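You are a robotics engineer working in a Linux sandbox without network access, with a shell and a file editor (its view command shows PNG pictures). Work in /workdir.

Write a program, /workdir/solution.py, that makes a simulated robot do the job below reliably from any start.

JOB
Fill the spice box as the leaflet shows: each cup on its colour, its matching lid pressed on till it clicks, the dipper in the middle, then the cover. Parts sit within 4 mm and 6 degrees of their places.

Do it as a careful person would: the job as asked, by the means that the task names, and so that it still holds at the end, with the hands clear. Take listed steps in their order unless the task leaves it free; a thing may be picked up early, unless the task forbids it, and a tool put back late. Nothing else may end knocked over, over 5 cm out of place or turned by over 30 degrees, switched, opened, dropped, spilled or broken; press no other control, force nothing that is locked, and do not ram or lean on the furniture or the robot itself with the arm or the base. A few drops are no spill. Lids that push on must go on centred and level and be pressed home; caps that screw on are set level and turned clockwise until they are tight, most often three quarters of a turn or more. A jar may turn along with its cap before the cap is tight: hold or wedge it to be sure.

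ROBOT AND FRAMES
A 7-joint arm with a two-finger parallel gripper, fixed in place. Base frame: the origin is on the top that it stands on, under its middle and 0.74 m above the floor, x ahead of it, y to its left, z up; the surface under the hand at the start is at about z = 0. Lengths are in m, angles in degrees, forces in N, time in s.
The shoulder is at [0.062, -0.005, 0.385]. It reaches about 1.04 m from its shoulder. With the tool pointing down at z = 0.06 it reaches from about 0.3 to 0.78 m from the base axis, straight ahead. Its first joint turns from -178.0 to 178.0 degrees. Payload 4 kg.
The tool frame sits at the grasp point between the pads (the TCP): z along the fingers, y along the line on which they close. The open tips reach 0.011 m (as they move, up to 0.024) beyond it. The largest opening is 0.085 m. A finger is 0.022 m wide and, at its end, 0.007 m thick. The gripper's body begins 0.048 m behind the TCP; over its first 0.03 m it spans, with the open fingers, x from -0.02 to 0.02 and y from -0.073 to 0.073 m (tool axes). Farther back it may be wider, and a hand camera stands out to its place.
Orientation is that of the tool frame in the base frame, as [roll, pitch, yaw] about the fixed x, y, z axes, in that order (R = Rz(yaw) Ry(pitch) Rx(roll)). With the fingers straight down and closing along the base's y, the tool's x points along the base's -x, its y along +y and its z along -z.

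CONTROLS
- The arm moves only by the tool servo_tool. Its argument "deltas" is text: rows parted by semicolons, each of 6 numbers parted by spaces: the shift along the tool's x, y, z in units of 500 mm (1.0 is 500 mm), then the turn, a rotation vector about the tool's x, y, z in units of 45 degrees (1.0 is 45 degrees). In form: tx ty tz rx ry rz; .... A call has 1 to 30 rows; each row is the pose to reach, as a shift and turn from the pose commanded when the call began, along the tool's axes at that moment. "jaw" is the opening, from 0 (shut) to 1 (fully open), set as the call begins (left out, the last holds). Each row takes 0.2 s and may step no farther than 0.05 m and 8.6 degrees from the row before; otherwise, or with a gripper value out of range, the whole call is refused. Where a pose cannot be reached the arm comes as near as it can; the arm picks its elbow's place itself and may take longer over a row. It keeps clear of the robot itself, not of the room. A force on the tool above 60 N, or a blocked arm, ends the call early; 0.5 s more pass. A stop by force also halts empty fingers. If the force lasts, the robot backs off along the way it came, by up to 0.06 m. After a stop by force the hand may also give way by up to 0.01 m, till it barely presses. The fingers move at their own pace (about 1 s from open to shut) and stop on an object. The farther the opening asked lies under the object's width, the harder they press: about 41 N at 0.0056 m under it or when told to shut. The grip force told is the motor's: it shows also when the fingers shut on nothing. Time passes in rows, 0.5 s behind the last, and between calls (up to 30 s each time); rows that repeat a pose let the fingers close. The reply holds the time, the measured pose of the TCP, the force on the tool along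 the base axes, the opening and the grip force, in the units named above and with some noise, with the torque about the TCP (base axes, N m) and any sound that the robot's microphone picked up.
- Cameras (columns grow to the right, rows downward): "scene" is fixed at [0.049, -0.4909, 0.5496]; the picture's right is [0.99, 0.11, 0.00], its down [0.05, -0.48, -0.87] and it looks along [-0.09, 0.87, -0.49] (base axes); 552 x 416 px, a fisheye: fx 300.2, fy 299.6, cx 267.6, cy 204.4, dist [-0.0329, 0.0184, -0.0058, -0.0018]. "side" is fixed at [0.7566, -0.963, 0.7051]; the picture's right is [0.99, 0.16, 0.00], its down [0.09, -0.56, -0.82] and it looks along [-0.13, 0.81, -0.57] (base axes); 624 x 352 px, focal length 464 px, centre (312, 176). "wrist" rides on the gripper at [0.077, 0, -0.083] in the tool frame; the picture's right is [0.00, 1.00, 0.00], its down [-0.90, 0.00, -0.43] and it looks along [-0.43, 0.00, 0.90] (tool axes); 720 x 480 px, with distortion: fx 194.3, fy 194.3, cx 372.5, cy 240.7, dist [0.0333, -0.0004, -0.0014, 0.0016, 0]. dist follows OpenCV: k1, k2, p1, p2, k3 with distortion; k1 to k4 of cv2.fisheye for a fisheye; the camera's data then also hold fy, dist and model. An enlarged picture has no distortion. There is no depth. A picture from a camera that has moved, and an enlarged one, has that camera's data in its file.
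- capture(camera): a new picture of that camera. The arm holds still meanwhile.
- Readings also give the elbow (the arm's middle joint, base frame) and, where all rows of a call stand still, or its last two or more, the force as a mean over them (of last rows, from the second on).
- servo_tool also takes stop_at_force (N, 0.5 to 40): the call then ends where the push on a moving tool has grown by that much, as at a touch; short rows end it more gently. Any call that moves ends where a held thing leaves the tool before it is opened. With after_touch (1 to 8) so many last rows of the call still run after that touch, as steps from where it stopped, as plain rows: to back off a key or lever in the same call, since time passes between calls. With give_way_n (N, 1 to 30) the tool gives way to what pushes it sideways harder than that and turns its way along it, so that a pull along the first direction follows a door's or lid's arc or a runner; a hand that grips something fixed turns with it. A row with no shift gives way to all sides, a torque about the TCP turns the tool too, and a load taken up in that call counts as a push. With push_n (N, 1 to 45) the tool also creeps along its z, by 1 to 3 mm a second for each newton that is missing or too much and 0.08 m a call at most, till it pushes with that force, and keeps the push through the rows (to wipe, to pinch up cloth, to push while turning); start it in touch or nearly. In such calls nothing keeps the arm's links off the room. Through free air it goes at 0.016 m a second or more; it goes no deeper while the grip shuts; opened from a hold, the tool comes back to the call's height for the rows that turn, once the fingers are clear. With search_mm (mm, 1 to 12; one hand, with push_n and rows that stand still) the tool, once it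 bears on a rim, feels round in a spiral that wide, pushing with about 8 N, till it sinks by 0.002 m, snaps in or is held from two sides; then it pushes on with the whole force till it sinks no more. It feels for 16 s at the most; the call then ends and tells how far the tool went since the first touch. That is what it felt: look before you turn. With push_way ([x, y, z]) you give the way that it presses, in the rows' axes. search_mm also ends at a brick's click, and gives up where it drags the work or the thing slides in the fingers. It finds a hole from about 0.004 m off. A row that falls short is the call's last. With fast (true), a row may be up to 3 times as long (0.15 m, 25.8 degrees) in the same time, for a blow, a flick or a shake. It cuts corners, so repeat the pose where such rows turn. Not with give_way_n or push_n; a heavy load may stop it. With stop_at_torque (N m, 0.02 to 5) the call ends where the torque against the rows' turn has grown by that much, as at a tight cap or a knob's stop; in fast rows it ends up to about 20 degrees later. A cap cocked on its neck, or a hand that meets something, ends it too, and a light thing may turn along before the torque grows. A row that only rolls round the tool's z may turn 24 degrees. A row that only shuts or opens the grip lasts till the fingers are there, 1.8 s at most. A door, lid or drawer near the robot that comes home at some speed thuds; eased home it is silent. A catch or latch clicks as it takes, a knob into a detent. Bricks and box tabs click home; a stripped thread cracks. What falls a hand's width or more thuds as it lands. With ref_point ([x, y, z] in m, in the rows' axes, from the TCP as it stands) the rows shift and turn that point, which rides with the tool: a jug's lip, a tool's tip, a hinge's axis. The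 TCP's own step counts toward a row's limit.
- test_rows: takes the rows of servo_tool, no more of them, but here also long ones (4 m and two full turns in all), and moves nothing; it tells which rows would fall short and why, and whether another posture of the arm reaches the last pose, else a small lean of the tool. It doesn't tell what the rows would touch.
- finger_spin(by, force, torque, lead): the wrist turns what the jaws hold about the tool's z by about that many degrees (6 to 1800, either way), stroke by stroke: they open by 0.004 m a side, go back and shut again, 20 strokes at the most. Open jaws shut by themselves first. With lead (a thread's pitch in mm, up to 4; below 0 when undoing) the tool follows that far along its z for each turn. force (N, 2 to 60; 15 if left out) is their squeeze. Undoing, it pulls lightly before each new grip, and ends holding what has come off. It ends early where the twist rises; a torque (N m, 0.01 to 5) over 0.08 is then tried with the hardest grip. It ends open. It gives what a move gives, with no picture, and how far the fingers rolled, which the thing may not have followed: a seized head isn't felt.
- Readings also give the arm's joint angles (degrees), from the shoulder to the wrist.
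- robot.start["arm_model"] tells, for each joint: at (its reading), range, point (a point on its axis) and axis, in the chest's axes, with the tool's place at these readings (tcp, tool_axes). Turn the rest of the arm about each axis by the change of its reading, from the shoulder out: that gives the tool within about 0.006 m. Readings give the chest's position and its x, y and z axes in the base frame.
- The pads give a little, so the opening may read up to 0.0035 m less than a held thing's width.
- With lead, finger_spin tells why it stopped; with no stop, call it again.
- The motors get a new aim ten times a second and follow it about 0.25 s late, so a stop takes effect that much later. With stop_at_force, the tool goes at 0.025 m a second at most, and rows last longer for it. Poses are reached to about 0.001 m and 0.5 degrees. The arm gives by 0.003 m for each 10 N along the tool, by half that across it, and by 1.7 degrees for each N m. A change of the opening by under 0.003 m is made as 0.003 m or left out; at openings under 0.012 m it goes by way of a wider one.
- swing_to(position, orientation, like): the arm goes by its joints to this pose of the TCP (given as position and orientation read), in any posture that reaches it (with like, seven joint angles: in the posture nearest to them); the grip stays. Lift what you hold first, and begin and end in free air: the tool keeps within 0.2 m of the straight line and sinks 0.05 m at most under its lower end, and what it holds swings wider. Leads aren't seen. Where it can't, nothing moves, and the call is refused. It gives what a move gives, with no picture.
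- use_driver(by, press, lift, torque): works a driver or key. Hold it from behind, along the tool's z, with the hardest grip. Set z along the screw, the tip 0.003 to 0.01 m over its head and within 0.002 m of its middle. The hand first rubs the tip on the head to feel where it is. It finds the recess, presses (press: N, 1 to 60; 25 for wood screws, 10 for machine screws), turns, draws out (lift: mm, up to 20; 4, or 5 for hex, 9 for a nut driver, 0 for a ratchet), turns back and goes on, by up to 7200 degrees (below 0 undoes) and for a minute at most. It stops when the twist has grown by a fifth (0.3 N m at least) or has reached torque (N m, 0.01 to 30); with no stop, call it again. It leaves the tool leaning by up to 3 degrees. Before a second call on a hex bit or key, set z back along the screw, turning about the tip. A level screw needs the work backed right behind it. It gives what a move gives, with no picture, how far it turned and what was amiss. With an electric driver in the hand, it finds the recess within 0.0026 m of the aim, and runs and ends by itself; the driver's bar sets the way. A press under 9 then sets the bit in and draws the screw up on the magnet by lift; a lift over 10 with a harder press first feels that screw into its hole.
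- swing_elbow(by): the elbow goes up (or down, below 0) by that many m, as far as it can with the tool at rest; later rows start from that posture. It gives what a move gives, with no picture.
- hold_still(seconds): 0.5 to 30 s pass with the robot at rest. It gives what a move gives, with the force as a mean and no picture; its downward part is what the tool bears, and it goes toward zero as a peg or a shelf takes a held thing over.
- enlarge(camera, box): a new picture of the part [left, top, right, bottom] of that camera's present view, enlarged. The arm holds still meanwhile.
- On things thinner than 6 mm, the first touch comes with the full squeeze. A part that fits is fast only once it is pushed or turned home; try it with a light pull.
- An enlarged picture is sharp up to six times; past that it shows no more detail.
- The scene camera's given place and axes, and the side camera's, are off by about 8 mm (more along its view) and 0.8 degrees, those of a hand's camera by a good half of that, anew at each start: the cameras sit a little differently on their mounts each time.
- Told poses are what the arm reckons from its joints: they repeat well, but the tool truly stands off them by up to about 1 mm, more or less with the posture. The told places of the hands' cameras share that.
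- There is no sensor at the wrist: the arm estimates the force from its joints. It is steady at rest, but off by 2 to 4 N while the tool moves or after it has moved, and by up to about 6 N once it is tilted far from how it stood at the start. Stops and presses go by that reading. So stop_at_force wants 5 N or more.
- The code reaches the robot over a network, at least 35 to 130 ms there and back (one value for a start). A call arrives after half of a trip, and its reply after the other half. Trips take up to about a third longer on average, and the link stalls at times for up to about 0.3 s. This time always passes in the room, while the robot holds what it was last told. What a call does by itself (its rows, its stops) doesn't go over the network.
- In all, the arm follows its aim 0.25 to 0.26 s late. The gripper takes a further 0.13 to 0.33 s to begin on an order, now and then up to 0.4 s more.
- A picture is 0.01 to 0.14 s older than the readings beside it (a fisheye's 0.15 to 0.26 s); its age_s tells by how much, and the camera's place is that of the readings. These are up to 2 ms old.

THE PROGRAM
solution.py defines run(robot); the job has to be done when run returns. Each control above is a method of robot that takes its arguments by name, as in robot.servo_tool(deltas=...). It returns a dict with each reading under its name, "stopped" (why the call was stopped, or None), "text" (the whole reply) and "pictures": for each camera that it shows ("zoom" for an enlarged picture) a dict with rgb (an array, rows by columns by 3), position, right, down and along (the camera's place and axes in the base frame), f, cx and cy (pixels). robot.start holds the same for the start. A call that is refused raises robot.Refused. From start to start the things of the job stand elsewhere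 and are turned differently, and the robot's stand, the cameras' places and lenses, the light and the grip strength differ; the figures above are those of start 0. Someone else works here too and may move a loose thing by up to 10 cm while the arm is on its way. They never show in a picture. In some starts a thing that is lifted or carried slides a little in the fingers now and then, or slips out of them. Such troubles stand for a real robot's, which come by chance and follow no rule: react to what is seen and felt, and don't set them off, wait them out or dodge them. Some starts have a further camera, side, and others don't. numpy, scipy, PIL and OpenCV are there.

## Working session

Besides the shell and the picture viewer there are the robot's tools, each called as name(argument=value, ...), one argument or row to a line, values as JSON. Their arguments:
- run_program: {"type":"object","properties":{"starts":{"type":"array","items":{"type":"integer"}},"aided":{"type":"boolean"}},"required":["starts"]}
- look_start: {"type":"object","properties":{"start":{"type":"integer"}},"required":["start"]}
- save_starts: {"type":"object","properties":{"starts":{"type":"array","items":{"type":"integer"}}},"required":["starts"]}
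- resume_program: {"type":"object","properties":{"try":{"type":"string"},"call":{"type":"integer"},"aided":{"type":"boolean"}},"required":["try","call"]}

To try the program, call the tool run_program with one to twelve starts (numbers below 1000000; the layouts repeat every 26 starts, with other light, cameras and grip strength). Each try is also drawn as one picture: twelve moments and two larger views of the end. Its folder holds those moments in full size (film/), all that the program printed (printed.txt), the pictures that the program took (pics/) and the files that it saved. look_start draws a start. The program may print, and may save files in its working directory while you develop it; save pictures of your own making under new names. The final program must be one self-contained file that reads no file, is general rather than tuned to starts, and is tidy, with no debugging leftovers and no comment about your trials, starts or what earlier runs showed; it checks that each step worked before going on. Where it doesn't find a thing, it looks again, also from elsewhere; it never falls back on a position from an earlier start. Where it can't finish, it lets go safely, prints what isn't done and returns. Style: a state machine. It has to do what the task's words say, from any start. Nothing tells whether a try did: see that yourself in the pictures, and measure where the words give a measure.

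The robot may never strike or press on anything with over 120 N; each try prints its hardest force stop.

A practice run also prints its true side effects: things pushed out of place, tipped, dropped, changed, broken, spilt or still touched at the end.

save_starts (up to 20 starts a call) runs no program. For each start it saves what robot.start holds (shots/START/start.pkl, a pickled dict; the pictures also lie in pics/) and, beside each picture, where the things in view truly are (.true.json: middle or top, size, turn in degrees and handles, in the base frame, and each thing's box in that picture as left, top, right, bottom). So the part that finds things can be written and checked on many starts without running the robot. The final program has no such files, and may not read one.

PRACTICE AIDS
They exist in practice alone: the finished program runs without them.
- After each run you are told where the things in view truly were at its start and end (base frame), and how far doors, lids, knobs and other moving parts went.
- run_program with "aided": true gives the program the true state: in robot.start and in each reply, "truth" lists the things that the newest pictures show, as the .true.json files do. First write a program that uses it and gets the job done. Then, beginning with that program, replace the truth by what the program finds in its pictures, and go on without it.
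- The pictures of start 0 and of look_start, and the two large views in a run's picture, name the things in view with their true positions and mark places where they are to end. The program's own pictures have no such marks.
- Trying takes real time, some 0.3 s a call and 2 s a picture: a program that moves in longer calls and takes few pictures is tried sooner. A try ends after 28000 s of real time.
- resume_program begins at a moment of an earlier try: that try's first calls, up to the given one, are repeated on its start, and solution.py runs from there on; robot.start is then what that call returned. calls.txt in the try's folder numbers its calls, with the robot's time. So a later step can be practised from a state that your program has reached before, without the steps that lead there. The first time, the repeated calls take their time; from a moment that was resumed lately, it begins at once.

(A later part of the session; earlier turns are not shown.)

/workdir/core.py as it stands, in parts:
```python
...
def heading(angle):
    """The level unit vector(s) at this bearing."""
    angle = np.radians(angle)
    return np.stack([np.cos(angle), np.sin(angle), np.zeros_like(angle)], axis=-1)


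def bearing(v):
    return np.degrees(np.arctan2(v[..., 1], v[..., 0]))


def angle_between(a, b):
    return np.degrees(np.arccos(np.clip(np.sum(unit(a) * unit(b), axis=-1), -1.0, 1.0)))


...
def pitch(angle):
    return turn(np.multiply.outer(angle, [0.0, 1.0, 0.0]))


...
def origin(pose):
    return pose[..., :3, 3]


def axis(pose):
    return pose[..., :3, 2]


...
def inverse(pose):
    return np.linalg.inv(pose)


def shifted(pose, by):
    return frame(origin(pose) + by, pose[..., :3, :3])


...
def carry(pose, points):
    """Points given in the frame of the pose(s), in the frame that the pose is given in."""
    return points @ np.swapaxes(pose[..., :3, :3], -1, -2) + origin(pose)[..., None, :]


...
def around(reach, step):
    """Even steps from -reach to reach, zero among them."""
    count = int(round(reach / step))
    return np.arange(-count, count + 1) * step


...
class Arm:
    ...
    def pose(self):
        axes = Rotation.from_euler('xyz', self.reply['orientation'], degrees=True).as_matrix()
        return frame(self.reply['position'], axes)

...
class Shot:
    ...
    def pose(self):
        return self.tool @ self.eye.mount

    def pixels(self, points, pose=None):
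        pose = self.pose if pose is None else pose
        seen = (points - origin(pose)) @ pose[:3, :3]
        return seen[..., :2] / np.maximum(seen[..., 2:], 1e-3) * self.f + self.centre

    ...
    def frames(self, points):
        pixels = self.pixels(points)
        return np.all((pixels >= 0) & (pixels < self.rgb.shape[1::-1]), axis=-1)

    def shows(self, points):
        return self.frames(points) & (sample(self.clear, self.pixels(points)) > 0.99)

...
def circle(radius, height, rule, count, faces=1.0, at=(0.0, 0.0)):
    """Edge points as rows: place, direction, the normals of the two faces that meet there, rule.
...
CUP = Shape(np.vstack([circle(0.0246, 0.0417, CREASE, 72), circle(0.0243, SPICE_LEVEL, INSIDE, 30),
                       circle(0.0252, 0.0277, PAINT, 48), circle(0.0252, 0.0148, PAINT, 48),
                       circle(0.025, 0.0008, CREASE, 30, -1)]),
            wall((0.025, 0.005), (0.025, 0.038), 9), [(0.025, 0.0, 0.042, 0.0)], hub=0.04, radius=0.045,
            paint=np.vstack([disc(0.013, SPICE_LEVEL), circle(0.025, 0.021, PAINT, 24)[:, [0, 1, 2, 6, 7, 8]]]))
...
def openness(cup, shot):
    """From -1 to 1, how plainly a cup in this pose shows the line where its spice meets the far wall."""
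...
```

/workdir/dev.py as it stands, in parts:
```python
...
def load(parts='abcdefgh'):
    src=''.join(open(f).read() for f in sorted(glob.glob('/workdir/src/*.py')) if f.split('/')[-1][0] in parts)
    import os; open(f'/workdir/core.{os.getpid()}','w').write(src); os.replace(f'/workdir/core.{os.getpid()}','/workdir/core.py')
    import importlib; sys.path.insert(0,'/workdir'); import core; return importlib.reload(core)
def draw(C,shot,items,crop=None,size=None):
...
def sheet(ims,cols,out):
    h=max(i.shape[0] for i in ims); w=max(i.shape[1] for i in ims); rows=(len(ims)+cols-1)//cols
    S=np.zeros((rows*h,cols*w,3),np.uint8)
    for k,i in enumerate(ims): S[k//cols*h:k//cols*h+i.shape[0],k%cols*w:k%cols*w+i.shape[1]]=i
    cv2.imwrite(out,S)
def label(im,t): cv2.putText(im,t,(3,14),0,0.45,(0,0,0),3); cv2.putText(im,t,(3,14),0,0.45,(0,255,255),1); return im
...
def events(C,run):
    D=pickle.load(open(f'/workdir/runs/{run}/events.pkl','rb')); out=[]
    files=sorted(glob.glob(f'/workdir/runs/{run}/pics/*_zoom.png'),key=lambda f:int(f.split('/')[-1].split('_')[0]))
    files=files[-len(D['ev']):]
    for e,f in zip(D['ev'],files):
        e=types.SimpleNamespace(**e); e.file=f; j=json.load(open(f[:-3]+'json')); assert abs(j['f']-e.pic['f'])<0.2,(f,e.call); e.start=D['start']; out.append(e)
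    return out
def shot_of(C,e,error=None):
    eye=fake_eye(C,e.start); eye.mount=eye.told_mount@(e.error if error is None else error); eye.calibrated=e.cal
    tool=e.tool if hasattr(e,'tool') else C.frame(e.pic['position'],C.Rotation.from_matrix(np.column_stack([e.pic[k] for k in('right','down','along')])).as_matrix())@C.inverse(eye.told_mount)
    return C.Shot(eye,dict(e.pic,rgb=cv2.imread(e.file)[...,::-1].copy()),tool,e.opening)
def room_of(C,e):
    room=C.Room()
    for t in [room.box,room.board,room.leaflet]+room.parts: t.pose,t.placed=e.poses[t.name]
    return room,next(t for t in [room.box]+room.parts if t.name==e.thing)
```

```bash
cd /workdir; cat src/a_base.py src/c_eye.py
```

```text
"""Fill the spice box: five cups, five lids, the dipper and the cover, in that order.

All that is known of the room comes from the hand camera. Each thing is found by fitting a model
of its edges to enlarged pictures, and is measured anew before it is gripped, while it is held and
after it is let go. A state machine (class Job) takes the steps one by one and checks each.

Lengths are in m and angles in degrees unless said otherwise. A pose is a 4 x 4 matrix. A thing's
own frame has its origin in the middle of its foot and its z along its axis.
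"""
import itertools
from contextlib import suppress
from dataclasses import dataclass, replace
from functools import cached_property

import cv2
import numpy as np
from scipy.ndimage import maximum_filter
from scipy.optimize import least_squares, linear_sum_assignment
from scipy.spatial.transform import Rotation

UP = np.array([0.0, 0.0, 1.0])


# ---------------------------------------------------------------------------------------------
# Poses
# ---------------------------------------------------------------------------------------------

def norm(v, keepdims=False):
    return np.sqrt(np.sum(np.square(v), axis=-1, keepdims=keepdims))


def unit(v):
    return v / np.maximum(norm(v, keepdims=True), 1e-12)


def wrap(angle):
    return (angle + 180.0) % 360.0 - 180.0


def heading(angle):
    """The level unit vector(s) at this bearing."""
    angle = np.radians(angle)
    return np.stack([np.cos(angle), np.sin(angle), np.zeros_like(angle)], axis=-1)


def bearing(v):
    return np.degrees(np.arctan2(v[..., 1], v[..., 0]))


def angle_between(a, b):
    return np.degrees(np.arccos(np.clip(np.sum(unit(a) * unit(b), axis=-1), -1.0, 1.0)))


def frame(origin=(0.0, 0.0, 0.0), axes=np.eye(3)):
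    """The pose(s) with this origin and these axes (as columns)."""
    origin = np.asarray(origin, float)
    pose = np.zeros(np.broadcast_shapes(origin.shape[:-1], axes.shape[:-2]) + (4, 4))
    pose[..., :3, :3], pose[..., :3, 3], pose[..., 3, 3] = axes, origin, 1.0
    return pose


def turn(vector):
    """The pose(s) turned by this rotation vector, in degrees."""
    vector = np.array(vector, float)
    axes = Rotation.from_rotvec(vector.reshape(-1, 3), degrees=True).as_matrix()
    return frame(axes=axes.reshape(vector.shape[:-1] + (3, 3)))


def spin(angle):
    return turn(np.multiply.outer(angle, UP))


def pitch(angle):
    return turn(np.multiply.outer(angle, [0.0, 1.0, 0.0]))


def turn_of(pose):
    """The rotation vector of a pose, in degrees."""
    return Rotation.from_matrix(pose[..., :3, :3]).as_rotvec(degrees=True)


def origin(pose):
    return pose[..., :3, 3]


def axis(pose):
    return pose[..., :3, 2]


def tilt(pose):
    return angle_between(axis(pose), UP)


def inverse(pose):
    return np.linalg.inv(pose)


def shifted(pose, by):
    return frame(origin(pose) + by, pose[..., :3, :3])


def raised(pose, by):
    return shifted(pose, np.multiply.outer(by, UP))


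def carry(pose, points):
    """Points given in the frame of the pose(s), in the frame that the pose is given in."""
    return points @ np.swapaxes(pose[..., :3, :3], -1, -2) + origin(pose)[..., None, :]


def swing(start, end):
    """The rotation vector that takes one direction to another by the shortest way."""
    return unit(np.cross(start, end)) * angle_between(start, end)[..., None]


def twinned(pose, like):
    """The pose of a round thing, spun about its axis so as to lie nearest to another."""
    return frame(origin(pose), (turn(swing(axis(like), axis(pose))) @ like)[:3, :3])


def grid(*ranges):
    return np.array(list(itertools.product(*ranges)), float)


def around(reach, step):
    """Even steps from -reach to reach, zero among them."""
    count = int(round(reach / step))
    return np.arange(-count, count + 1) * step


# ---------------------------------------------------------------------------------------------
# The hand camera
# ---------------------------------------------------------------------------------------------

def sample(image, pixels):
    """The image's values at these pixels (an array of any shape, by 2); 0 outside it."""
    flat = np.ascontiguousarray(pixels, np.float32).reshape(-1, 2)
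    padded = np.vstack([flat, np.zeros((1024 - len(flat) % 1024, 2), np.float32)]).reshape(-1, 1024, 2)
    values = cv2.remap(image, padded, None, cv2.INTER_LINEAR, borderMode=cv2.BORDER_CONSTANT)
    return values.reshape((-1,) + image.shape[2:])[:len(flat)].reshape(pixels.shape[:-1] + image.shape[2:])


class Shot:
    """An enlarged picture, which has no distortion, and where it was taken from."""

    def __init__(self, eye, picture, tool, opening, covers=()):
        self.eye, self.picture, self.tool, self.opening, self.covers = eye, picture, tool, opening, list(covers)
        self.rgb, self.f, self.centre = picture['rgb'], picture['f'], np.array([picture['cx'], picture['cy']])
        self.novelty, self._fields, self._line_fields = np.ones(self.rgb.shape[:2], np.float32), {}, {}

    def without(self, things):
        """The same picture, but for where these things cover it."""
        bodies = [carry(thing.pose, body) for thing in things for body in thing.shape.bodies]
        return Shot(self.eye, self.picture, self.tool, self.opening, self.covers + bodies)

    def besides(self, things):
        """The same picture, but for the edges that these things account for."""
        shot, known = self.without([]), np.zeros_like(self.edges)
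        for thing in things:
            pixels, normals, shows = (part[0] for part in thing.shape.project(thing.pose[None], self))
            apart = norm(pixels - np.roll(pixels, 1, 0), keepdims=True)
            dash = 0.6 * np.minimum(apart, np.roll(apart, -1, 0)) * normals[:, ::-1] * [1, -1]
            for index in np.flatnonzero((shows > 0.1) & (norm(pixels) < 1500) & (norm(dash) < 100)):
                (x, y), ends = normals[index].tolist(), np.rint(pixels[index] + [dash[index], -dash[index]])
                cv2.line(known, *ends.astype(int).tolist(), (x * x - y * y, 2 * x * y),
                         1 + int(0.004 * self.scale(thing.middle)))
        shot.novelty = np.clip(1.7 - 2 * np.sum(known * unit(self.edges), -1), 0.0, 1.0)
        return shot

    @property
    def pose(self):
        return self.tool @ self.eye.mount

    def pixels(self, points, pose=None):
        pose = self.pose if pose is None else pose
        seen = (points - origin(pose)) @ pose[:3, :3]
        return seen[..., :2] / np.maximum(seen[..., 2:], 1e-3) * self.f + self.centre

    def rays(self, pixels):
        flat = (np.asarray(pixels, float) - self.centre) / self.f
        return unit(np.concatenate([flat, np.ones_like(flat[..., :1])], axis=-1) @ self.pose[:3, :3].T)

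    def scale(self, point):
        """Pixels a metre at this point."""
        return self.f / max((point - origin(self.pose)) @ axis(self.pose), 0.02)

    def frames(self, points):
        pixels = self.pixels(points)
        return np.all((pixels >= 0) & (pixels < self.rgb.shape[1::-1]), axis=-1)

    def shows(self, points):
        return self.frames(points) & (sample(self.clear, self.pixels(points)) > 0.99)

    @cached_property
    def clear(self):
        """1 where the picture is not covered by the hand or by other things."""
        mask = np.ones(self.rgb.shape[:2], np.uint8)
        blocks = hand_blocks(self.opening) + [(0.022, grid([-0.2, 0.2], [-0.04, -0.08]))]
        hand = [carry(self.tool, np.array([(x, y, z) for y, z in outline for x in (-half, half)]))
                for half, outline in blocks]
        for body in hand + self.covers:
            if np.all((body - origin(self.pose)) @ axis(self.pose) > 0.005):
                cv2.fillConvexPoly(mask, cv2.convexHull(self.pixels(body).astype(np.int32)), 0)
        margin = int(self.f * (0.008 if self.eye.calibrated else 0.045))
        mask = cv2.erode(mask, np.ones((2 * margin + 1,) * 2, np.uint8))
        mask[:3], mask[-3:], mask[:, :3], mask[:, -3:] = 0, 0, 0, 0
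        return mask.astype(np.float32)

    @cached_property
    def smooth(self):
        """The picture with its grain smoothed and its shadows brightened."""
        return cv2.GaussianBlur(np.sqrt(255.0 * (self.rgb.astype(np.float32) + 8.0)), (0, 0), 1.0)

    @cached_property
    def slopes(self):
        """For each pixel, the squared slope of colour, and its direction as a doubled angle (cos, sin) times that."""
        dx, dy = (cv2.Sobel(self.smooth, cv2.CV_32F, *order, scale=1 / 8) for order in ((1, 0), (0, 1)))
        xx, yy, xy = (dx * dx).sum(-1), (dy * dy).sum(-1), (dx * dy).sum(-1)
        return xx + yy, np.dstack([xx - yy, 2 * xy])

    @cached_property
    def edges(self):
        """For each pixel, an edge's direction as a doubled angle, faded where it is faint."""
        steep, way = self.slopes
        return way * (self.clear * self.novelty / (steep + self.faint ** 2))[..., None]

    @cached_property
    def lines(self):
        """The edges thinned to lines, in one layer for each of twelve directions."""
        steep, way = self.slopes
        angle = np.arctan2(way[..., 1], way[..., 0]) / 2
        pixels, across = np.dstack(np.indices(steep.shape)[::-1]), np.dstack([np.cos(angle), np.sin(angle)])
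        crest = steep >= np.maximum(sample(steep, pixels + across), sample(steep, pixels - across))
        strength = crest * self.clear * self.novelty * steep / (steep + (1.8 * self.faint) ** 2)
        return [strength * np.clip(np.cos(2 * angle - k * np.pi / 6) / 0.3 - 2, 0.0, 1.0) for k in range(12)]

    @cached_property
    def faint(self):
        """The slope of colour, a pixel, from which on an edge counts."""
        slope = norm(np.diff(self.smooth[::4], axis=1))
        return float(1.2 + 2.0 * np.median(slope))

    @cached_property
    def brightness(self):
        return np.percentile(self.rgb[::4, ::4].max(-1), 70)

    def tints(self, points):
        """The colours at these points: red and blue against green, and brightness, all as logarithms."""
        red, green, blue = np.moveaxis(np.log(sample(self.rgb, self.pixels(points)) + 10.0), -1, 0)
        bright = np.maximum(np.maximum(red, green), blue) - np.log(self.brightness + 10.0)
        return np.stack([red - green, blue - green, bright], axis=-1)

    def edge_field(self, blur):
        """The edges spread over about that many pixels."""
        level = int(round(np.log2(max(blur, 0.7)) * 2))
        if level not in self._fields:
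            blur = 2 ** (level / 2)
            self._fields[level] = cv2.GaussianBlur(self.edges, (0, 0), blur) * float(np.hypot(1, blur / 1.6))
        return self._fields[level]

    def line_field(self, blur):
        """The layers of lines, each line widened by about that many pixels."""
        reach = max(int(round(0.8 * blur)), 1)
        if reach not in self._line_fields:
            brush = cv2.getStructuringElement(cv2.MORPH_ELLIPSE, (2 * reach + 1,) * 2)
            self._line_fields[reach] = np.array([cv2.GaussianBlur(cv2.dilate(layer, brush), (0, 0), reach / 2)
                                                 for layer in self.lines])
        return self._line_fields[reach]


class Eye:
    """The hand camera; mount is its pose in the tool frame."""

    def __init__(self, arm):
        self.arm, self.lens = arm, arm.robot.start['pictures']['wrist']
        axes = Rotation.from_matrix(np.column_stack([self.lens[way] for way in ('right', 'down', 'along')]))
        self.mount = self.told_mount = inverse(arm.pose) @ frame(self.lens['position'], axes.as_matrix())
        self.calibrated = False

    def enlarge(self, box):
        reply = self.arm.robot.enlarge(camera='wrist', box=[int(edge) for edge in box])
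        return Shot(self, reply['pictures']['zoom'], self.arm.pose, self.arm.opening)

    def look(self, point, radius):
        """A picture that holds the ball of this radius round the point."""
        seen = carry(inverse(self.arm.pose @ self.mount), point + radius * np.vstack([np.eye(3), -np.eye(3)]))
        flat = seen[:, :2] / np.maximum(seen[:, 2:], 0.02)
        flat *= 1 + self.lens['dist'][0] * np.minimum(norm(flat, keepdims=True), 2.0) ** 2
        pixels = flat * self.lens['f'] + [self.lens['cx'], self.lens['cy']]
        size = np.array(self.lens['rgb'].shape[1::-1])
        half = np.minimum(max(0.55 * np.ptp(pixels, axis=0).max(), size[0] / 12) * np.array([1.0, 0.85]), size / 2)
        middle = np.clip((pixels.min(0) + pixels.max(0)) / 2, half, size - half)
        return self.enlarge([*(middle - half), *(middle + half)])
```

```bash
cd /workdir; cat > t57.py <<'E'
from dev import *
C=load(); ims=[]
for e in events(C,'024_start45'):
    if e.thing=='white cup' and e.call>100:
        s=shot_of(C,e); room,th=room_of(C,e)
        if th.pose is None or e.state.upper()=='SEEK': print(e.call,e.state); continue
        ways=[th.pose, th.pose@C.shifted(C.pitch(180.0),0.0425*C.UP)]
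        ang=C.angle_between(C.origin(s.pose)-th.middle,C.axis(th.pose))
        o=[round(float(C.openness(w,s)),2) for w in ways]
        print(e.call,e.state,round(float(ang)),o)
        ims.append(label(draw(C,s,[],crop=(th.middle,0.045),size=300),f'#{e.call} {e.state} {ang:.0f} {o}'))
sheet(ims,5,'v/a.png')
E
OMP_NUM_THREADS=1 python3 t57.py
```

```text
109 approach 25 [1.0, 0.0]
117 seek
119 seek
121 inspect 97 [0.0, 0.0]
124 approach 122 [0.0, 0.0]
126 approach 74 [0.0, 0.0]
133 align 89 [0.0, 0.0]
134 align 89 [0.0, 0.0]
139 release 76 [0.0, 0.0]
237 approach 9 [0.0, 0.0]
239 approach 9 [0.0, 0.0]
241 check 19 [-1.0, 0.0]
243 approach 19 [-0.55, 0.0]
245 approach 19 [-0.04, 0.0]
251 align 149 [0.0, 0.0]
257 approach 165 [0.0, -1.0]
259 approach 157 [0.0, -1.0]
265 align 169 [0.0, -1.0]
271 approach 123 [0.0, 0.0]
273 approach 68 [0.0, 0.0]
276 seek
278 seek
280 approach 122 [0.0, 0.0]
283 approach 68 [0.0, 0.0]
290 align 83 [0.0, 0.0]
291 align 83 [0.0, 0.0]
296 release 67 [0.0, 0.0]
```

View /workdir/v/a.png

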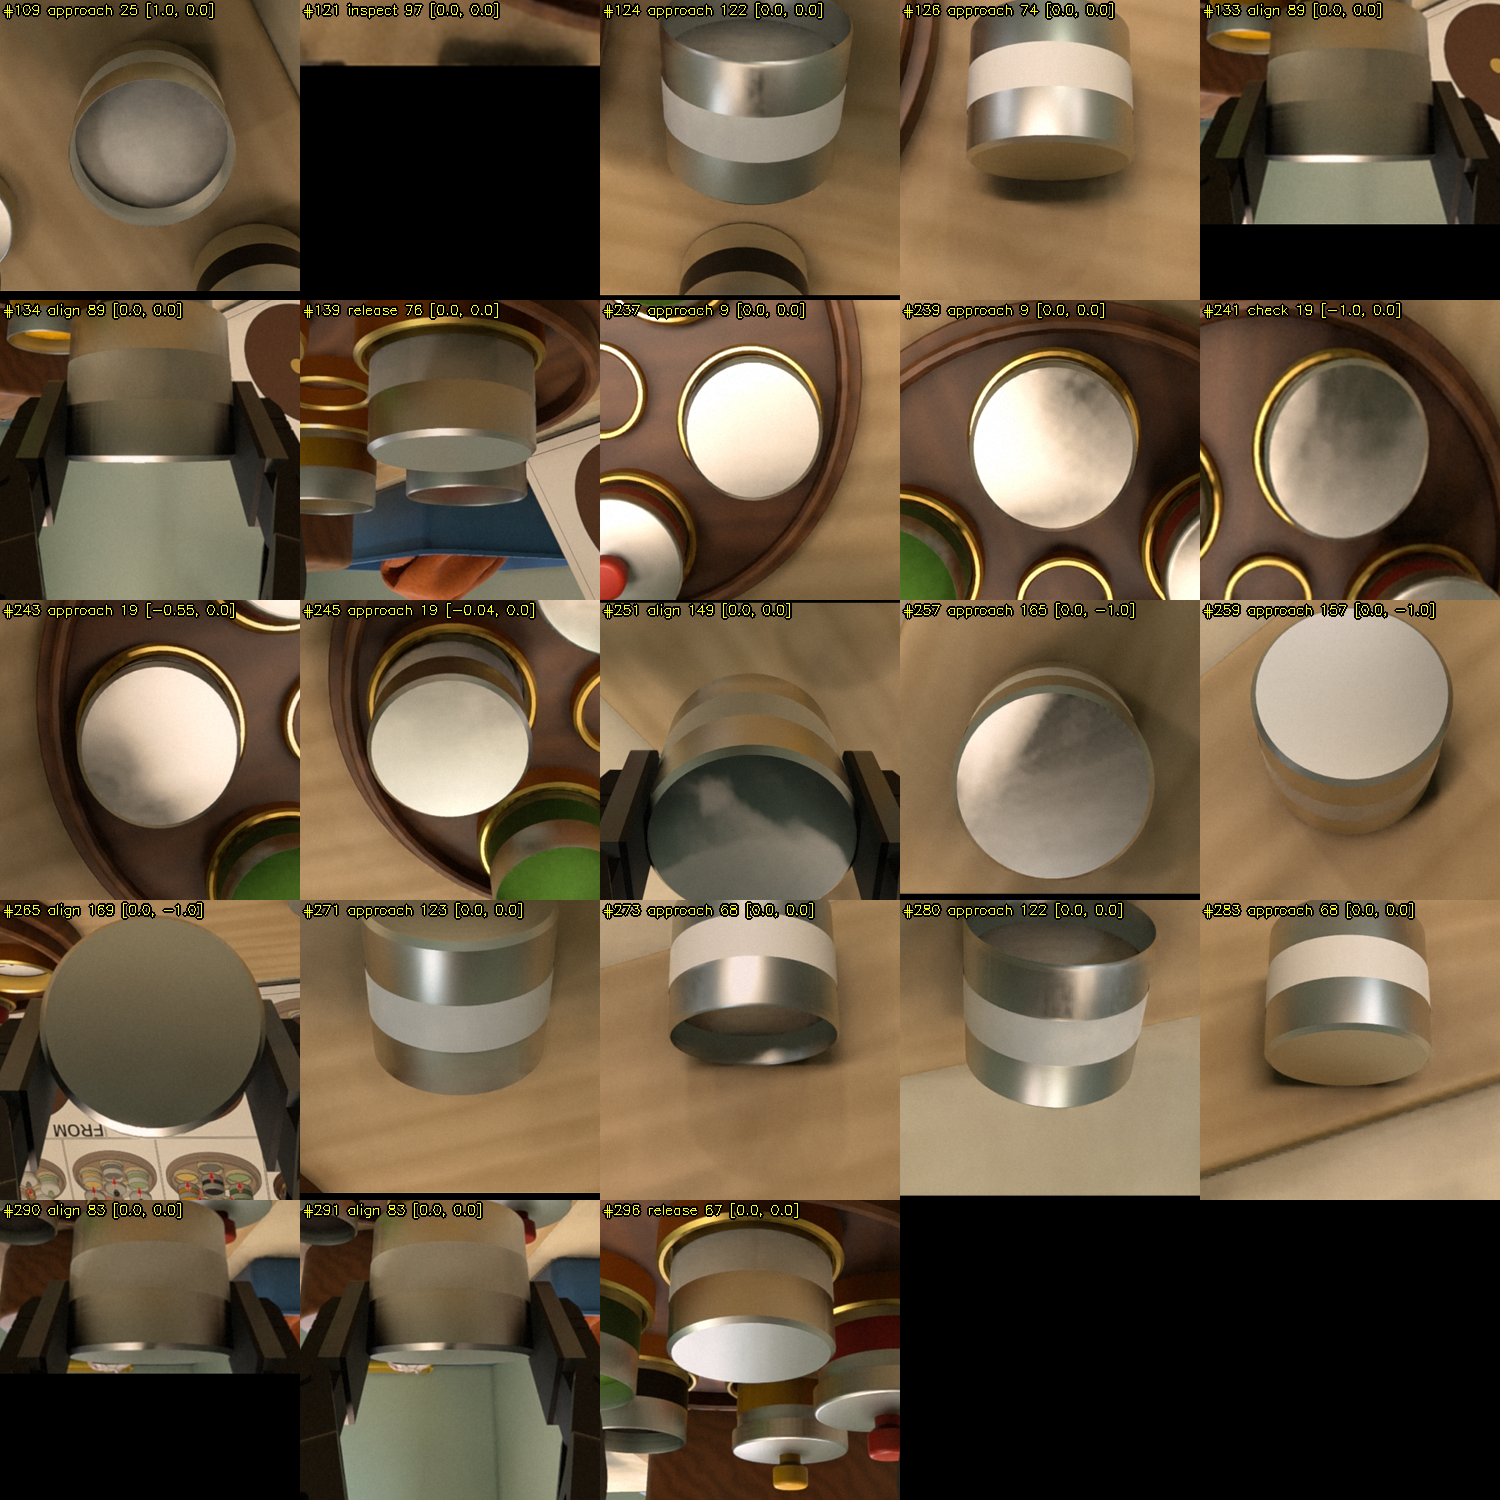

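```bash
cd /workdir; cat > t58.py <<'E'
from dev import *
C=load(); ims=[]
for e in events(C,'024_start45'):
    if e.call in (124,271,280,117,119,276,278):
        s=shot_of(C,e); room,th=room_of(C,e)
        im=s.rgb[...,::-1].copy()
        if th.pose is not None:
          for cup in [th.pose, th.pose@C.shifted(C.pitch(180.0),0.0425*C.UP)]:
            eye = C.carry(C.inverse(cup), C.origin(s.pose)[None])[0] - C.CUP.hub * C.UP
            far_wall = 0.0243 * C.heading(C.bearing(eye) + 180 + np.linspace(-48, 48, 48))
            points = C.carry(cup, far_wall + np.multiply.outer(C.SPICE_LEVEL + C.around(0.0025, 0.0005), C.UP)[:, None])
            a=C.angle_between(eye,C.UP); print(e.call,a,s.shows(points).mean(),s.frames(points).mean())
            if a<90:
                for p in s.pixels(points[5]): cv2.circle(im,tuple(p.astype(int).tolist()),1,(255,0,255),-1)
        ims.append(label(cv2.resize(im,None,fx=0.7,fy=0.7),str(e.call)))
sheet(ims,3,'v/a.png')
E
OMP_NUM_THREADS=1 python3 t58.py; cat src/g_plan.py src/e_room.py
```

```text
124 121.5159710742581 1.0 1.0
124 68.50442497582924 1.0 1.0
271 122.72164227004363 1.0 1.0
271 67.23005339529381 1.0 1.0
280 121.93801695230117 1.0 1.0
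280 68.0523102927836 1.0 1.0
# ---------------------------------------------------------------------------------------------
# Grasps
# ---------------------------------------------------------------------------------------------

STAND_OFF = 0.07                  # the hand comes to a thing, and leaves it, along this much of its z
WIDE, LOOSE = 0.018, 0.011        # the jaws open by this much more than a thing's width to take it, to leave it
SNUG = 0.006                      # and to take it in a tight spot, where the fingers may brush its neighbours
LEAST_OPENING = 0.0125            # the jaws go to a narrower one by way of a wider one


@dataclass(eq=False)
class Grasp:
    tool: np.ndarray              # the tool's pose in the thing's frame
    width: float
    cost: float
    play: float                   # WIDE or SNUG

    @property
    def opening(self):
        return max(self.width + self.play, LEAST_OPENING)

    def moved(self, change):
        return replace(self, tool=change @ self.tool)


def grasps(spot, width, yaws, leans, lowest=None, depth=0.005, cost=0.0, play=WIDE):
    """Grasps with the tips this deep beyond the spot, or else with no corner of them under the lowest height."""
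    found = []
    for yaw, lean in grid(yaws, leans):
        sine, cosine = np.sin(np.radians(abs(lean))), np.cos(np.radians(lean))
        depth = depth if lowest is None else (spot[2] - lowest - 0.011 * sine) / cosine
        found.append(Grasp(hand_pose(spot, yaw, lean) @ frame((depth - fingertip(width)) * UP), width, cost, play))
    return found


ALL_ROUND = np.arange(0, 360, 15)
GRASPS = {
    CUP: grasps([0.0, 0.0, 0.03], 0.05, ALL_ROUND, around(54, 6), lowest=0.017)
    + grasps([0.0, 0.0, 0.021], 0.05, ALL_ROUND, 180 + around(120, 6), cost=1.0)
    + [grasp.moved(shifted(pitch(90.0), 0.021 * UP))            # end to end, as it lies
       for grasp in grasps(np.zeros(3), 0.042, (90, 270), around(42, 6), depth=-0.01, cost=3.0)],
    LID: grasps([0.0, 0.0, 0.021], 0.016, ALL_ROUND, around(42, 6), lowest=0.0122)
    + grasps([0.0, 0.0, 0.005], 0.055, ALL_ROUND, 180 + around(96, 6), cost=3.0)
    + [grasp.moved(spin(side)) for side in np.arange(0, 360, 6)                # by its skirt, from below
       for grasp in grasps([0.0, 0.026, 0.001], 0.0035, (0, 180), [180], cost=5.0, play=SNUG)],
    COVER: grasps([0.0, 0.0, 0.092], 0.026, ALL_ROUND, around(36, 6), lowest=0.078),
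    DIPPER: grasps([HANDLE_OFFSET, 0.0, 0.053], 0.002, (90, 270), around(36, 6), lowest=0.042)
    + grasps([HANDLE_OFFSET, 0.0, 0.053], 0.008, (0, 180), around(36, 6), lowest=0.042, cost=3.0)
    + grasps([0.0, 0.0, 0.016], 0.028, ALL_ROUND, around(180, 6), cost=1.0)
    + grasps([HANDLE_OFFSET, 0.0, 0.056], 0.002, (90, 270), around(48, 6), cost=1.0, play=SNUG)
    + grasps([HANDLE_OFFSET, 0.0, 0.056], 0.008, (0, 180), around(48, 6), cost=4.0, play=SNUG),
}


def backed(tools, by=STAND_OFF):
    return tools @ frame(-by * UP)


def handling_cost(room, thing, tools, grasp, lifted):
    """What it costs to have the hand at these poses, to come and go along its z, and to lift from there."""
    cost = np.maximum.reduce([strain(tools), strain(backed(tools)), strain(raised(tools, lifted))])
    within = np.flatnonzero(np.isfinite(cost))
    near, points = tools[within], hand_points(grasp.opening)
    both, brush = np.vstack([points, hand_points(grasp.width)]), 0.002 * (grasp.play == SNUG)
    fingers, body = both[both[:, 2] > -0.065], points[points[:, 2] <= -0.065]
    tight = np.minimum(room.clearance(near, fingers, thing), room.clearance(near, body, thing) / 7)
    above = np.minimum(*(room.clearance(poses, points, thing) for poses in (raised(near, 0.008), backed(near, 0.04))))
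    cost[within] += crowding(above + 2 * brush, 0.003) + crowding(5 * (tight + brush), 0.006)
    return cost


def landing(room, thing, grasp, goals, start):
    """The easiest of the goals for the thing in this grasp, and its cost."""
    tools = goals @ grasp.tool
    lifted = max(room.carrying_height(thing) - goals[0, 2, 3], 0.02)
    cost = handling_cost(room, thing, tools, replace(grasp, play=LOOSE), lifted) + travel(start, tools)
    return goals[np.argmin(cost)], cost.min()


def choose_grasp(room, thing, goals, start, shunned, play):
    """The best grasp that takes the thing from where it is to one of the goals; None if there is none."""
    level = spin(bearing(thing.pose[2, :3]) if tilt(thing.pose) > UPRIGHT else 0.0)     # puts the pads side by side
    options = [replace(grasp.moved(level) if grasp.width > 0.01 else grasp, play=play)
               for grasp in GRASPS[thing.shape] if play <= grasp.play]
    picks = thing.pose @ np.array([grasp.tool for grasp in options])
    widths, costs = np.array([(grasp.width, grasp.cost) for grasp in options]).T
    lifted = room.carrying_height(thing) - thing.pose[2, 3]
    for width, grasp in {grasp.width: grasp for grasp in options}.items():
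        costs[widths == width] += handling_cost(room, thing, picks[widths == width], grasp, lifted)
    costs += travel(start, picks)
    for tool in shunned:
        costs += 4 * np.exp(-(norm(turn_of(inverse(tool) @ picks)) / 25.0) ** 2)
    best, least = None, np.inf
    for index in np.argsort(costs):
        if costs[index] >= least:
            break
        total = costs[index] + landing(room, thing, options[index], goals, picks[index])[1]
        if total < least:
            best, least = options[index], total
    return best


def free_spots(room, thing, reaches):
    """Places on the board with room all round, about this far from the shoulder."""
    half = BOARD_HALF - np.clip(thing.shape.solids[0][0] + 0.01, 0.05, 0.1)
    places = carry(room.board.pose, grid(around(half[0], 0.02), around(half[1], 0.01), [BOARD_TOP]))
    gap = np.min([norm((places - origin(other.pose))[:, :2]) - other.shape.solids[0][0]
                  for other in room.known(but=thing)], axis=0)
    gap = np.minimum(gap, room.fixed_gap(places + 0.1 * UP)) - thing.shape.solids[0][0]
    cost = np.abs(norm((places - SHOULDER)[:, :2]) - np.array(reaches)[:, None]) / 0.05 + 8 * np.exp(-gap / 0.05)
    return places[np.argmin(cost, axis=1)]


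def destinations(room, thing):
    """Sets of goals for the thing, the best first: its place, and then stopovers for a new grasp."""
    def stopovers(pose, reaches, turns):
        places = free_spots(room, thing, reaches)
        return shifted(spin(np.add.outer(bearing(places - SHOULDER), turns)) @ pose, places[:, None]).reshape(-1, 4, 4)

    def leaning(lean):              # with its foot along x, and resting on the level
        pose = pitch(tilt(thing.pose) - lean) @ spin(-bearing(-axis(thing.pose))) @ shifted(thing.pose, -thing.middle)
        return raised(pose, -carry(pose, thing.shape.skin)[:, 2].min())

    rolls = spin(ALL_ROUND if thing.shape.round else np.zeros(1))
    yield room.place_of(thing) @ rolls
    if thing.shape is DIPPER:       # standing so, its handle can be taken from either side
        yield stopovers(frame(), [0.45], np.append(around(30, 15), 180 + around(30, 15)))
    yield stopovers(frame(), [0.34, 0.42, 0.5], ALL_ROUND)
    if tilt(thing.pose) > 35:       # a lid settles flat by itself from a lean; all else lies best with its foot outward
        ways = [(48, 0.5, ALL_ROUND[::2]), (90, 0.56, around(30, 15)), (90, 0.5, ALL_ROUND[::2]),
                (tilt(thing.pose), 0.45, ALL_ROUND[::2])]
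        for lean, reach, turns in ways if thing.shape is LID else ways[1:]:
            yield (stopovers(leaning(lean), [reach], turns)[:, None] @ rolls).reshape(-1, 4, 4)


def plan_grasp(room, thing, start, shunned):
    """The grasp for the first of the thing's destinations that has one; None if none has."""
    found = (choose_grasp(room, thing, goals, start, shunned, play)
             for play in (WIDE, SNUG) for goals in destinations(room, thing))
    return next((grasp for grasp in found if grasp is not None), None)


def plan_landing(room, thing, grasp, start, aside=False):
    """The goal for the thing in this grasp, and whether that is only a stopover."""
    for rank, goals in enumerate(destinations(room, thing)):
        goal, cost = landing(room, thing, grasp, goals, start)
        if np.isfinite(cost) and (rank or not aside):
            return goal, rank > 0
    raise Trouble('there is no way to set it down')


# ---------------------------------------------------------------------------------------------
# The room, and moving in it
# ---------------------------------------------------------------------------------------------

ROBOT_PLATE = (np.array([0.018, 0.04, 0.0]), np.array([0.11, 0.18, 0.1]))   # its middle and half sizes
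WALL_BEHIND_BOARD = 0.35          # from the board's middle line
UPRIGHT = 8.0                     # a thing that seems to lean less stands flat
FAR = 0.05                        # gaps are not measured beyond this


@dataclass(eq=False)
class Thing:
    name: str
    shape: Shape
    colour: int = None
    pose: np.ndarray = None       # None while it isn't known where it is
    lost_at: np.ndarray = None    # the point about which it went missing
    placed: bool = False
    clicked: bool = False
    tries: int = 0

    @property
    def middle(self):
        return self.shape.middle(self.pose)

    @property
    def top(self):
        return carry(self.pose, self.shape.skin)[:, 2].max()

    def lose(self):
        self.lost_at, self.pose = self.middle, None


def beyond(*gaps):
    """The signed distance from a body, given the signed distances from its sides."""
    gaps = np.stack(gaps, axis=-1)
    return norm(np.maximum(gaps, 0.0)) + np.minimum(gaps.max(-1), 0.0)


def block_gap(points, middle, half):
    return beyond(*np.moveaxis(np.abs(points - middle) - half, -1, 0))


def cylinder_gap(points, radius, foot, top, shift):
    return beyond(np.hypot(points[..., 0] - shift, points[..., 1]) - radius,
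                  np.abs(points[..., 2] - (foot + top) / 2) - (top - foot) / 2)


class Room:
    """What is known to stand where. The board's and the leaflet's y point away from the robot."""

    def __init__(self):
        self.board, self.leaflet = Thing('board', BOARD), Thing('leaflet', LEAFLET)
        self.box, self.cover = Thing('box', BOX), Thing('cover', COVER)
        self.cups = [Thing(f'{name} cup', CUP, colour) for colour, name in enumerate(COLOUR_NAMES)]
        self.lids = [Thing(f'{name} lid', LID, colour) for colour, name in enumerate(COLOUR_NAMES)]
        self.dipper = Thing('dipper', DIPPER)
        self.parts = self.cups + self.lids + [self.dipper, self.cover]

    def known(self, but=None):
        return [thing for thing in [self.box] + self.parts if thing.pose is not None and thing is not but]

    def unhidden(self, thing, shot):
        """The picture without the parts that stand between the camera and the thing."""
        away = norm(thing.middle - origin(shot.pose)) - 0.015
        return shot.without([other for other in self.known(but=thing) if thing is not self.cover
                             and other is not self.box and norm(other.middle - origin(shot.pose)) < away])

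    def place_of(self, thing):
        """Where the leaflet wants the thing."""
        if thing.shape is LID:
            return raised(self.cups[thing.colour].pose, LID_ON_CUP)
        aside = SEAT_CIRCLE * heading(SEAT_BEARINGS[thing.colour]) if thing.shape is CUP else 0.0
        return self.box.pose @ frame(aside + BOX_FLOOR * UP)

    def in_place(self, thing):
        miss = inverse(self.place_of(thing)) @ thing.pose
        if thing.shape is LID:
            return thing.clicked and norm(origin(miss)) < 0.006
        return norm(origin(miss)) < 0.003 and (tilt(miss) if thing.shape.round else norm(turn_of(miss))) < 4.5

    def on_board(self, x, y):
        return origin(self.board.pose @ frame([x, y, 0.02]))

    def is_over_box(self, thing):
        return norm((thing.middle - self.box.middle)[:2]) < BOX.radius + thing.shape.solids[0][0] - 0.005

    def stands_flat(self, thing):
        return tilt(thing.pose) < UPRIGHT and any(abs(thing.pose[2, 3] - level) < 0.004
                                                  for level in self.levels_at(thing.middle, thing.shape))

    def move_box(self, pose):
        """Note the box's new pose; what is in it has gone along."""
        change = pose @ inverse(self.box.pose)
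        for thing in [self.box] + [part for part in self.parts if part.placed]:
            thing.pose = change @ thing.pose

    def levels_at(self, point, shape):
        """The heights that a thing of this shape may stand on about this point."""
        if norm((point - origin(self.box.pose))[:2]) < BOX.radius:
            return [BOARD_TOP + BOX_FLOOR + LID_ON_CUP * (shape is LID)]
        outside = np.max(np.abs(carry(inverse(self.board.pose), point[None])[0, :2]) - BOARD_HALF)
        return [level for level, likely in ((0.0, outside > 0.0), (BOARD_TOP, outside < 0.015)) if likely]

    def carrying_height(self, thing):
        """How high the thing's foot has to be to pass over the parts."""
        tops = [other.top for other in self.known(but=thing) if other is not self.cover]
        return max(tops) + (0.04 if thing is self.cover else 0.018)

    def fixed_gap(self, points):
        """How far points are from the robot's own base, the leaflet and the wall."""
        gaps = [block_gap(points, *ROBOT_PLATE), cylinder_gap(points, 0.06, 0.0, 0.46, SHOULDER[0])]
        if self.board.pose is not None:
            gaps.append(WALL_BEHIND_BOARD - carry(inverse(self.board.pose), points)[:, 1])
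        if self.leaflet.pose is not None:
            x, y, z = carry(inverse(self.leaflet.pose @ LEAFLET_FACE), points).T
            top = (LEAFLET_FACE @ [0.0, LEAFLET_HALF[1], 0.0, 1.0])[2]
            gaps.append(beyond(np.abs(x) - LEAFLET_HALF[0], z, points[:, 2] - top) - 0.006)
        return np.minimum.reduce(gaps)

    def gap(self, points, but=None):
        """How far points are from everything known, up to FAR."""
        flat = points.reshape(-1, 3)
        gap = np.minimum(np.minimum(self.fixed_gap(flat), flat[:, 2]), FAR)
        low = np.flatnonzero(flat[:, 2] < 0.12 + FAR)
        if self.board.pose is not None:
            local = carry(inverse(self.board.pose), flat[low])
            gap[low] = np.minimum(gap[low], block_gap(local, 0.0, [*BOARD_HALF, BOARD_TOP]))
        for thing in self.known(but):
            near = low[norm(flat[low] - thing.middle) < thing.shape.radius + FAR]
            local = carry(inverse(thing.pose), flat[near])
            for solid in thing.shape.solids:
                gap[near] = np.minimum(gap[near], cylinder_gap(local, *solid))
        return gap.reshape(points.shape[:-1])

    def clearance(self, tools, points, but=None):
        """For each pose of the tool, the least gap of these points that ride with it."""
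        return self.gap(carry(tools, points), but).min(-1)


def strain(tools):
    """A cost for poses that the arm holds with little to spare; endless where it can't."""
    slack, twist, lean = arm_slack(tools), np.abs(twist_of(tools)), angle_between(axis(tools), -UP)
    cost = (twist / 110.0) ** 2 + (lean / 22.0) ** 2 + 2 * np.exp(-slack / 0.012)
    return np.where((slack < 0) | (twist > MAX_TWIST) | (lean > MAX_LEAN), np.inf, cost)


def crowding(gap, least):
    """A cost for coming this close to something; endless under the least gap."""
    return np.where(gap < least, np.inf, 3 * np.exp(-np.maximum(gap - least, 0.0) / 0.007))


def travel(start, tools):
    """A cost for the way from one pose to others."""
    return norm(origin(tools) - origin(start)) + np.abs(twist_of(tools) - twist_of(start)) / 250.0


def sweep(start, twist, goal, lift):
    """Poses that lead round the robot's base from start to goal, higher by lift on the way."""
    def coordinates(tool, twist):
        out = origin(tool) - SHOULDER
        twist += wrap(bearing(wrist_of(tool)) - bearing(out))
        return np.array([bearing(out), norm(out[:2]), tool[2, 3], twist, *yaw_and_lean(tool)[1]])

    a, b = coordinates(start, twist), coordinates(goal, twist_of(goal))
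    change = b - a
    count = int(max((norm(origin(goal) - origin(start)) + 2 * lift) / 0.025, abs(change[0] + change[3]) / 7.0,
                    norm(change[4:]) / 7.0)) + 1
    part = np.arange(1, count + 1) / count
    way = a + np.outer(part, change)
    way[:, 2] += lift * np.minimum(1.0, 4 * np.minimum(part, 1 - part))
    places = heading(way[:, 0]) * way[:, 1:2] + np.outer(way[:, 2], UP) + SHOULDER * [1, 1, 0]
    path = shifted(spin(way[:, 0] + way[:, 3]) @ turn(way[:, 4:]) @ FINGERS_DOWN, places)
    wrist = wrist_of(path)
    span = np.clip(norm(wrist), *WRIST_SPAN)
    reach = np.sqrt(np.maximum(span ** 2 - wrist[:, 2] ** 2, 0.2 ** 2)) - norm(wrist[:, :2])
    return shifted(path, heading(bearing(wrist)) * reach[:, None])


def route(room, start, twist, goal, points, but=None):
    """The lowest sweep, or else the shortest detour, that keeps these points clear; failing that the clearest."""
    def paths():
        for lift in (0.0, 0.03, 0.06, 0.1, 0.15):
            yield sweep(start, twist, goal, lift)
        direct = np.concatenate([[start], sweep(start, twist, goal, 0.0)])
        stations = direct[np.linspace(0, len(direct) - 1, 5).astype(int), None]
        stations = shifted(stations, grid(around(0.15, 0.075), around(0.15, 0.075), [0.0, 0.08, 0.2])).reshape(-1, 4, 4)
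        cost = travel(start, stations) + travel(goal, stations) + strain(stations) / 50
        cost += crowding(room.clearance(stations, points, but), 0.02)
        for station in stations[np.argsort(cost)[:min(120, np.isfinite(cost).sum())]]:
            yield np.concatenate([sweep(start, twist, station, 0.0), sweep(station, twist_of(station), goal, 0.0)])

    enough = min(0.02, *room.clearance(np.array([start, goal]), points, but)) - 0.002
    clearest, widest = None, min(enough, 0.004)
    for path in paths():
        gap = room.clearance(path, points, but).min()
        if gap >= enough:
            return path
        if gap > widest:
            clearest, widest = path, gap
    if clearest is None:
        raise Trouble('there is no clear way')
    return clearest


def viewpoint(room, eye, start, point, distance, seen_from=(), along=None):
    """A pose from which the camera looks down on the point (or one of these ways), unlike earlier ones."""
    twist, lean = grid(around(150, 15), np.arange(-20, 56, 6)).T
    tools = hand_pose(np.zeros(3), bearing(point - SHOULDER) + twist, lean)
    sight = tools[:, :3, :3] @ unit(axis(eye.mount) + UP)
    tools = shifted(tools, point - distance * sight - tools[:, :3, :3] @ origin(eye.mount))
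    cost = strain(tools) + travel(start, tools)
    cost += (angle_between(sight, -UP) / 25 if along is None else angle_between(sight, along[:, None]).min(0) / 7) ** 2
    for other in seen_from:
        cost += 4 * np.exp(-(angle_between(sight, point - origin(other @ eye.mount)) / 15.0) ** 2)
        cost += 3 * np.exp(-(norm(turn_of(inverse(other) @ tools)) / 60.0) ** 2)
    cost += crowding(room.clearance(tools, hand_points(FULL_OPENING)), 0.025)
    line_of_sight = point - sight[:, None] * np.linspace(0.08, distance, 8)[:, None]
    cost += crowding(room.gap(line_of_sight).min(-1), -0.02)
    if np.isinf(cost.min()):
        raise Trouble('there is no place to look from')
    return tools[np.argmin(cost)]
```

```bash
cd /workdir; for s in 31 32 26 29 33 34 38 39 44 47 51; do python3 tl.py 024_start$s; done 2>&1 | cut -c1-330; grep -n "SPICE_LEVEL\|^CUP\|hub=" src/d_shape.py; cat t47.py
```

```text
024_start31 2 plain: cupt0/0 cupt75/75
  red lid: DROP -x9 unseen@179 
  black lid: DROP #293R(t121/93 z51) there_is_no_way_to_grip_it@304 there_is_no_way_to_grip_it@310 there_is_no_way_to_grip_it@316 
  red lid: -x20 unseen@316 
  black lid: there_is_no_way_to_grip_it@506 there_is_no_way_to_grip_it@512 there_is_no_way_to_grip_it@518 
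  red lid: -x7 #518FP(t120/121 z46) there_is_no_place_to_look@592 there_is_no_place_to_look@592 there_is_no_place_to_look@592 
  black lid: there_is_no_way_to_grip_it@598 there_is_no_way_to_grip_it@604 there_is_no_way_to_grip_it@610 
  red lid: there_is_no_place_to_look@610 there_is_no_place_to_look@610 there_is_no_place_to_look@610 GIVE_UP
024_start32 2 plain: cupt89/90 dippert88/87
  green cup: the_arm_was_stopped_on_its@109 #111R(t180/180 z21) 
  red cup: lost@117 -x6 #119R(t180/180 z45) the_arm_was_stopped_on_its@148 
  green cup: lost@165 
  black cup: DROP #175R(t115/114 z55) lost@197 #197FP(t178/180 z45) lost@221 
  red cup: #224R(t90/90 z37) 
  green cup: #228R(t89/90 z37) 
  black cup: #232R(t179/180 z45) the_arm_was_stopped_on_its@281 - #282R(t179/180 z45) 
  red cup: lost@305 - #308R(t179/180 z45) OK 
  black cup: lost@383 #385R(t90/90 z37) the_arm_was_stopped_on_its@398 #399R(t89/90 z37) OK 
  white lid: DROP #465R(t141/142 z14) 
  black cup: lost@474 -x5 #474R(t178/180 z45) OK 
  white lid: lost@562 #568R(t142/142 z26) 
  black lid: the_arm_was_stopped_on_its@614 #615R(t12/13 z19) OK 
  cover: DROP #751FP(t19/20 z95) PUT_ASIDE OK
024_start26 3 plain: cupt0/0 cupt89/90 dippert0/0
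  red lid: jaws@166 lost@171 #173R(t0/0 z25) OK 
  white lid: DROP #202R(t166/165 z26) lost@239 #271R(t142/142 z26) OK 
  cover: DROP #357FP(t17/17 z91) PUT_ASIDE OK
024_start29 5 plain: cupt0/0 lidt0/0 lidt0/0 lidt38/39 lidt0/0
  dipper: DROP #259R(t89/88 z26) lost@267 #269R(t88/88 z26) lost@275 #277R(t89/88 z26) OK OK 
  cover: DROP #351FP(t4/4 z78) PUT_ASIDE OK
024_start33 1 plain: dippert87/87
  red cup: DROP #56R(t162/157 z29) lost@63 - #65R(t158/157 z29) OK 
  cover: DROP #303FP(t6/6 z72) PUT_ASIDE OK
024_start34 3 plain: cupt1/0 cupt16/15 dippert0/0
  white cup: jaws@79 lost@84 #86R(t0/0 z33) DROP #100R(t88/90 z37) 
  yellow lid: DROP #188R(t155/155 z26) 
  white cup: lost@212 #214R(t180/180 z33) lost@218 #220R(t180/180 z33) OK 
  yellow lid: lost@270 #272R(t142/142 z26) 
  black lid: DROP #347R(t141/142 z26) lost@369 - #371R(t142/142 z26) OK 
  cover: DROP #483FP(t0/0 z74) OK
024_start38 3 plain: cupt0/0 lidt0/0 dippert89/88
  green lid: lost@179 #181R(t0/0 z25) OK 
  cover: DROP #295FP(t6/6 z77) PUT_ASIDE OK
024_start39 4 plain: cupt1/0 cupt118/117 cupt0/0 lidt40/41
  white cup: jaws@124 lost@129 #131R(t0/0 z33) OK 
  dipper: DROP -x9 unseen@302 -x6 #348R(t34/35 z56) touch@376 OK 
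  cover: DROP - #407FP(t15/16 z89) PUT_ASIDE OK
024_start44 4 plain: cupt90/90 lidt0/0 lidt112/113 lidt0/0
  yellow cup: the_arm_was_stopped_on_its@38 #39R(t0/0 z33) OK 
  dipper: the_arm_was_stopped_on_its@321 #322R(t89/88 z26) DROP #355R(t88/88 z26) OK 
  cover: DROP #406FP(t15/16 z89) PUT_ASIDE OK
024_start47 2 plain: cupt0/0 cupt0/0
  dipper: DROP -x17 unseen@246 -x3 #298R(t0/0 z54) OK 
  cover: DROP #338FP(t12/12 z75) PUT_ASIDE OK
024_start51 2 plain: cupt0/0 lidt13/13
  yellow cup: jaws@34 lost@39 #41R(t0/0 z33) OK 
  black cup: the_arm_was_stopped_on_its@128 #129R(t0/0 z33) OK 
  green lid: DROP - #221R(t143/142 z26) lost@249 #251R(t141/142 z26) OK 
  dipper: DROP #349R(t88/87 z27) OK OK 
  cover: DROP #420FP(t8/8 z76) PUT_ASIDE OK
10:SPICE_LEVEL = 0.0317              # above a cup's foot
123:CUP = Shape(np.vstack([circle(0.0246, 0.0417, CREASE, 72), circle(0.0243, SPICE_LEVEL, INSIDE, 30),
126:            wall((0.025, 0.005), (0.025, 0.038), 9), [(0.025, 0.0, 0.042, 0.0)], hub=0.04, radius=0.045,
127:            paint=np.vstack([disc(0.013, SPICE_LEVEL), circle(0.025, 0.021, PAINT, 24)[:, [0, 1, 2, 6, 7, 8]]]))
132:            hub=0.009, radius=0.034, paint=disc(0.004, 0.026), brim=0.01)
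136:               [(0.014, 0.0, 0.018, 0.0), (0.004, 0.018, 0.06, HANDLE_OFFSET)], hub=0.009, radius=0.054, round=False)
140:              hub=0.07, radius=0.125)
147:            np.zeros((0, 3)), [(0.107, 0.0, 0.024, 0.0)], hub=0.024, radius=0.11, round=False)
148:BOARD = Shape(panel(frame([0.0, 0.0, BOARD_TOP]), *BOARD_HALF), np.zeros((0, 3)), [], hub=BOARD_TOP, radius=0.45,
150:LEAFLET = Shape(panel(LEAFLET_FACE, *LEAFLET_HALF), np.zeros((0, 3)), [], hub=0.13, radius=0.26, round=False)
from dev import *
C=load(); D=pickle.load(open('ends.pkl','rb')); from core import *
def step_feature(pose,shot):
    eye=carry(inverse(pose),origin(shot.pose)[None])[0]
    if angle_between(eye-0.042*UP,UP)>66 or angle_between(eye-0.042*UP,UP)<9: return None
    depths=np.arange(0.003,0.0181,0.0005)
    ring=0.0243*heading(bearing(eye)+180+np.linspace(-48,48,48))
    pts=carry(pose,(ring[None]+np.multiply.outer(0.0417-depths,UP)[:,None]).reshape(-1,3)).reshape(len(depths),4,12,3)
    if shot.shows(pts).mean()<0.9: return None
    prof=np.log(sample(shot.smooth,shot.pixels(pts))).mean(2)
    g=norm(prof[2:]-prof[:-2]); d=depths[1:-1]
    inn=np.abs(d-0.01)<0.0021
    top=g[inn].max(0); rest=np.median(g[~inn],0)
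    return float(np.median(top)),float(np.median(rest)),float(np.median(top/(rest+0.003)))
rows=[]
for o in D:
    s=shot_of(C,o['e']); room,th=room_of(C,o['e'])
    front=[t for t in room.known(but=th) if t is not room.box and norm(t.middle-origin(s.pose))<norm(CUP.middle(o['pose'])-origin(s.pose))-0.015]
    s=s.without(front)
    o['f']=step_feature(o['pose'],s); o['tint']=tint_of(FILLING.paint,o['pose'],[s],62); o['tr']=trace(FILLING,o['pose'][None],[s],0.0007)[0]
pickle.dump(D,open('ends2.pkl','wb'))
for lab in(True,False):
    for col in 'yrwgb':
        v=np.array([o['f'] for o in D if o['open']==lab and o['f'] and o['e'].thing[0]==col])
        if len(v): print(lab,col,len(v),'top',np.percentile(v[:,0],[0,10,50,90,100]).round(3),'ratio',np.percentile(v[:,2],[0,10,50,90,100]).round(1))
L=sorted([o for o in D if o['open'] is None and o['f']],key=lambda o:o['f'][2]); print(len(L),[round(o['f'][2],1) for o in L])
```

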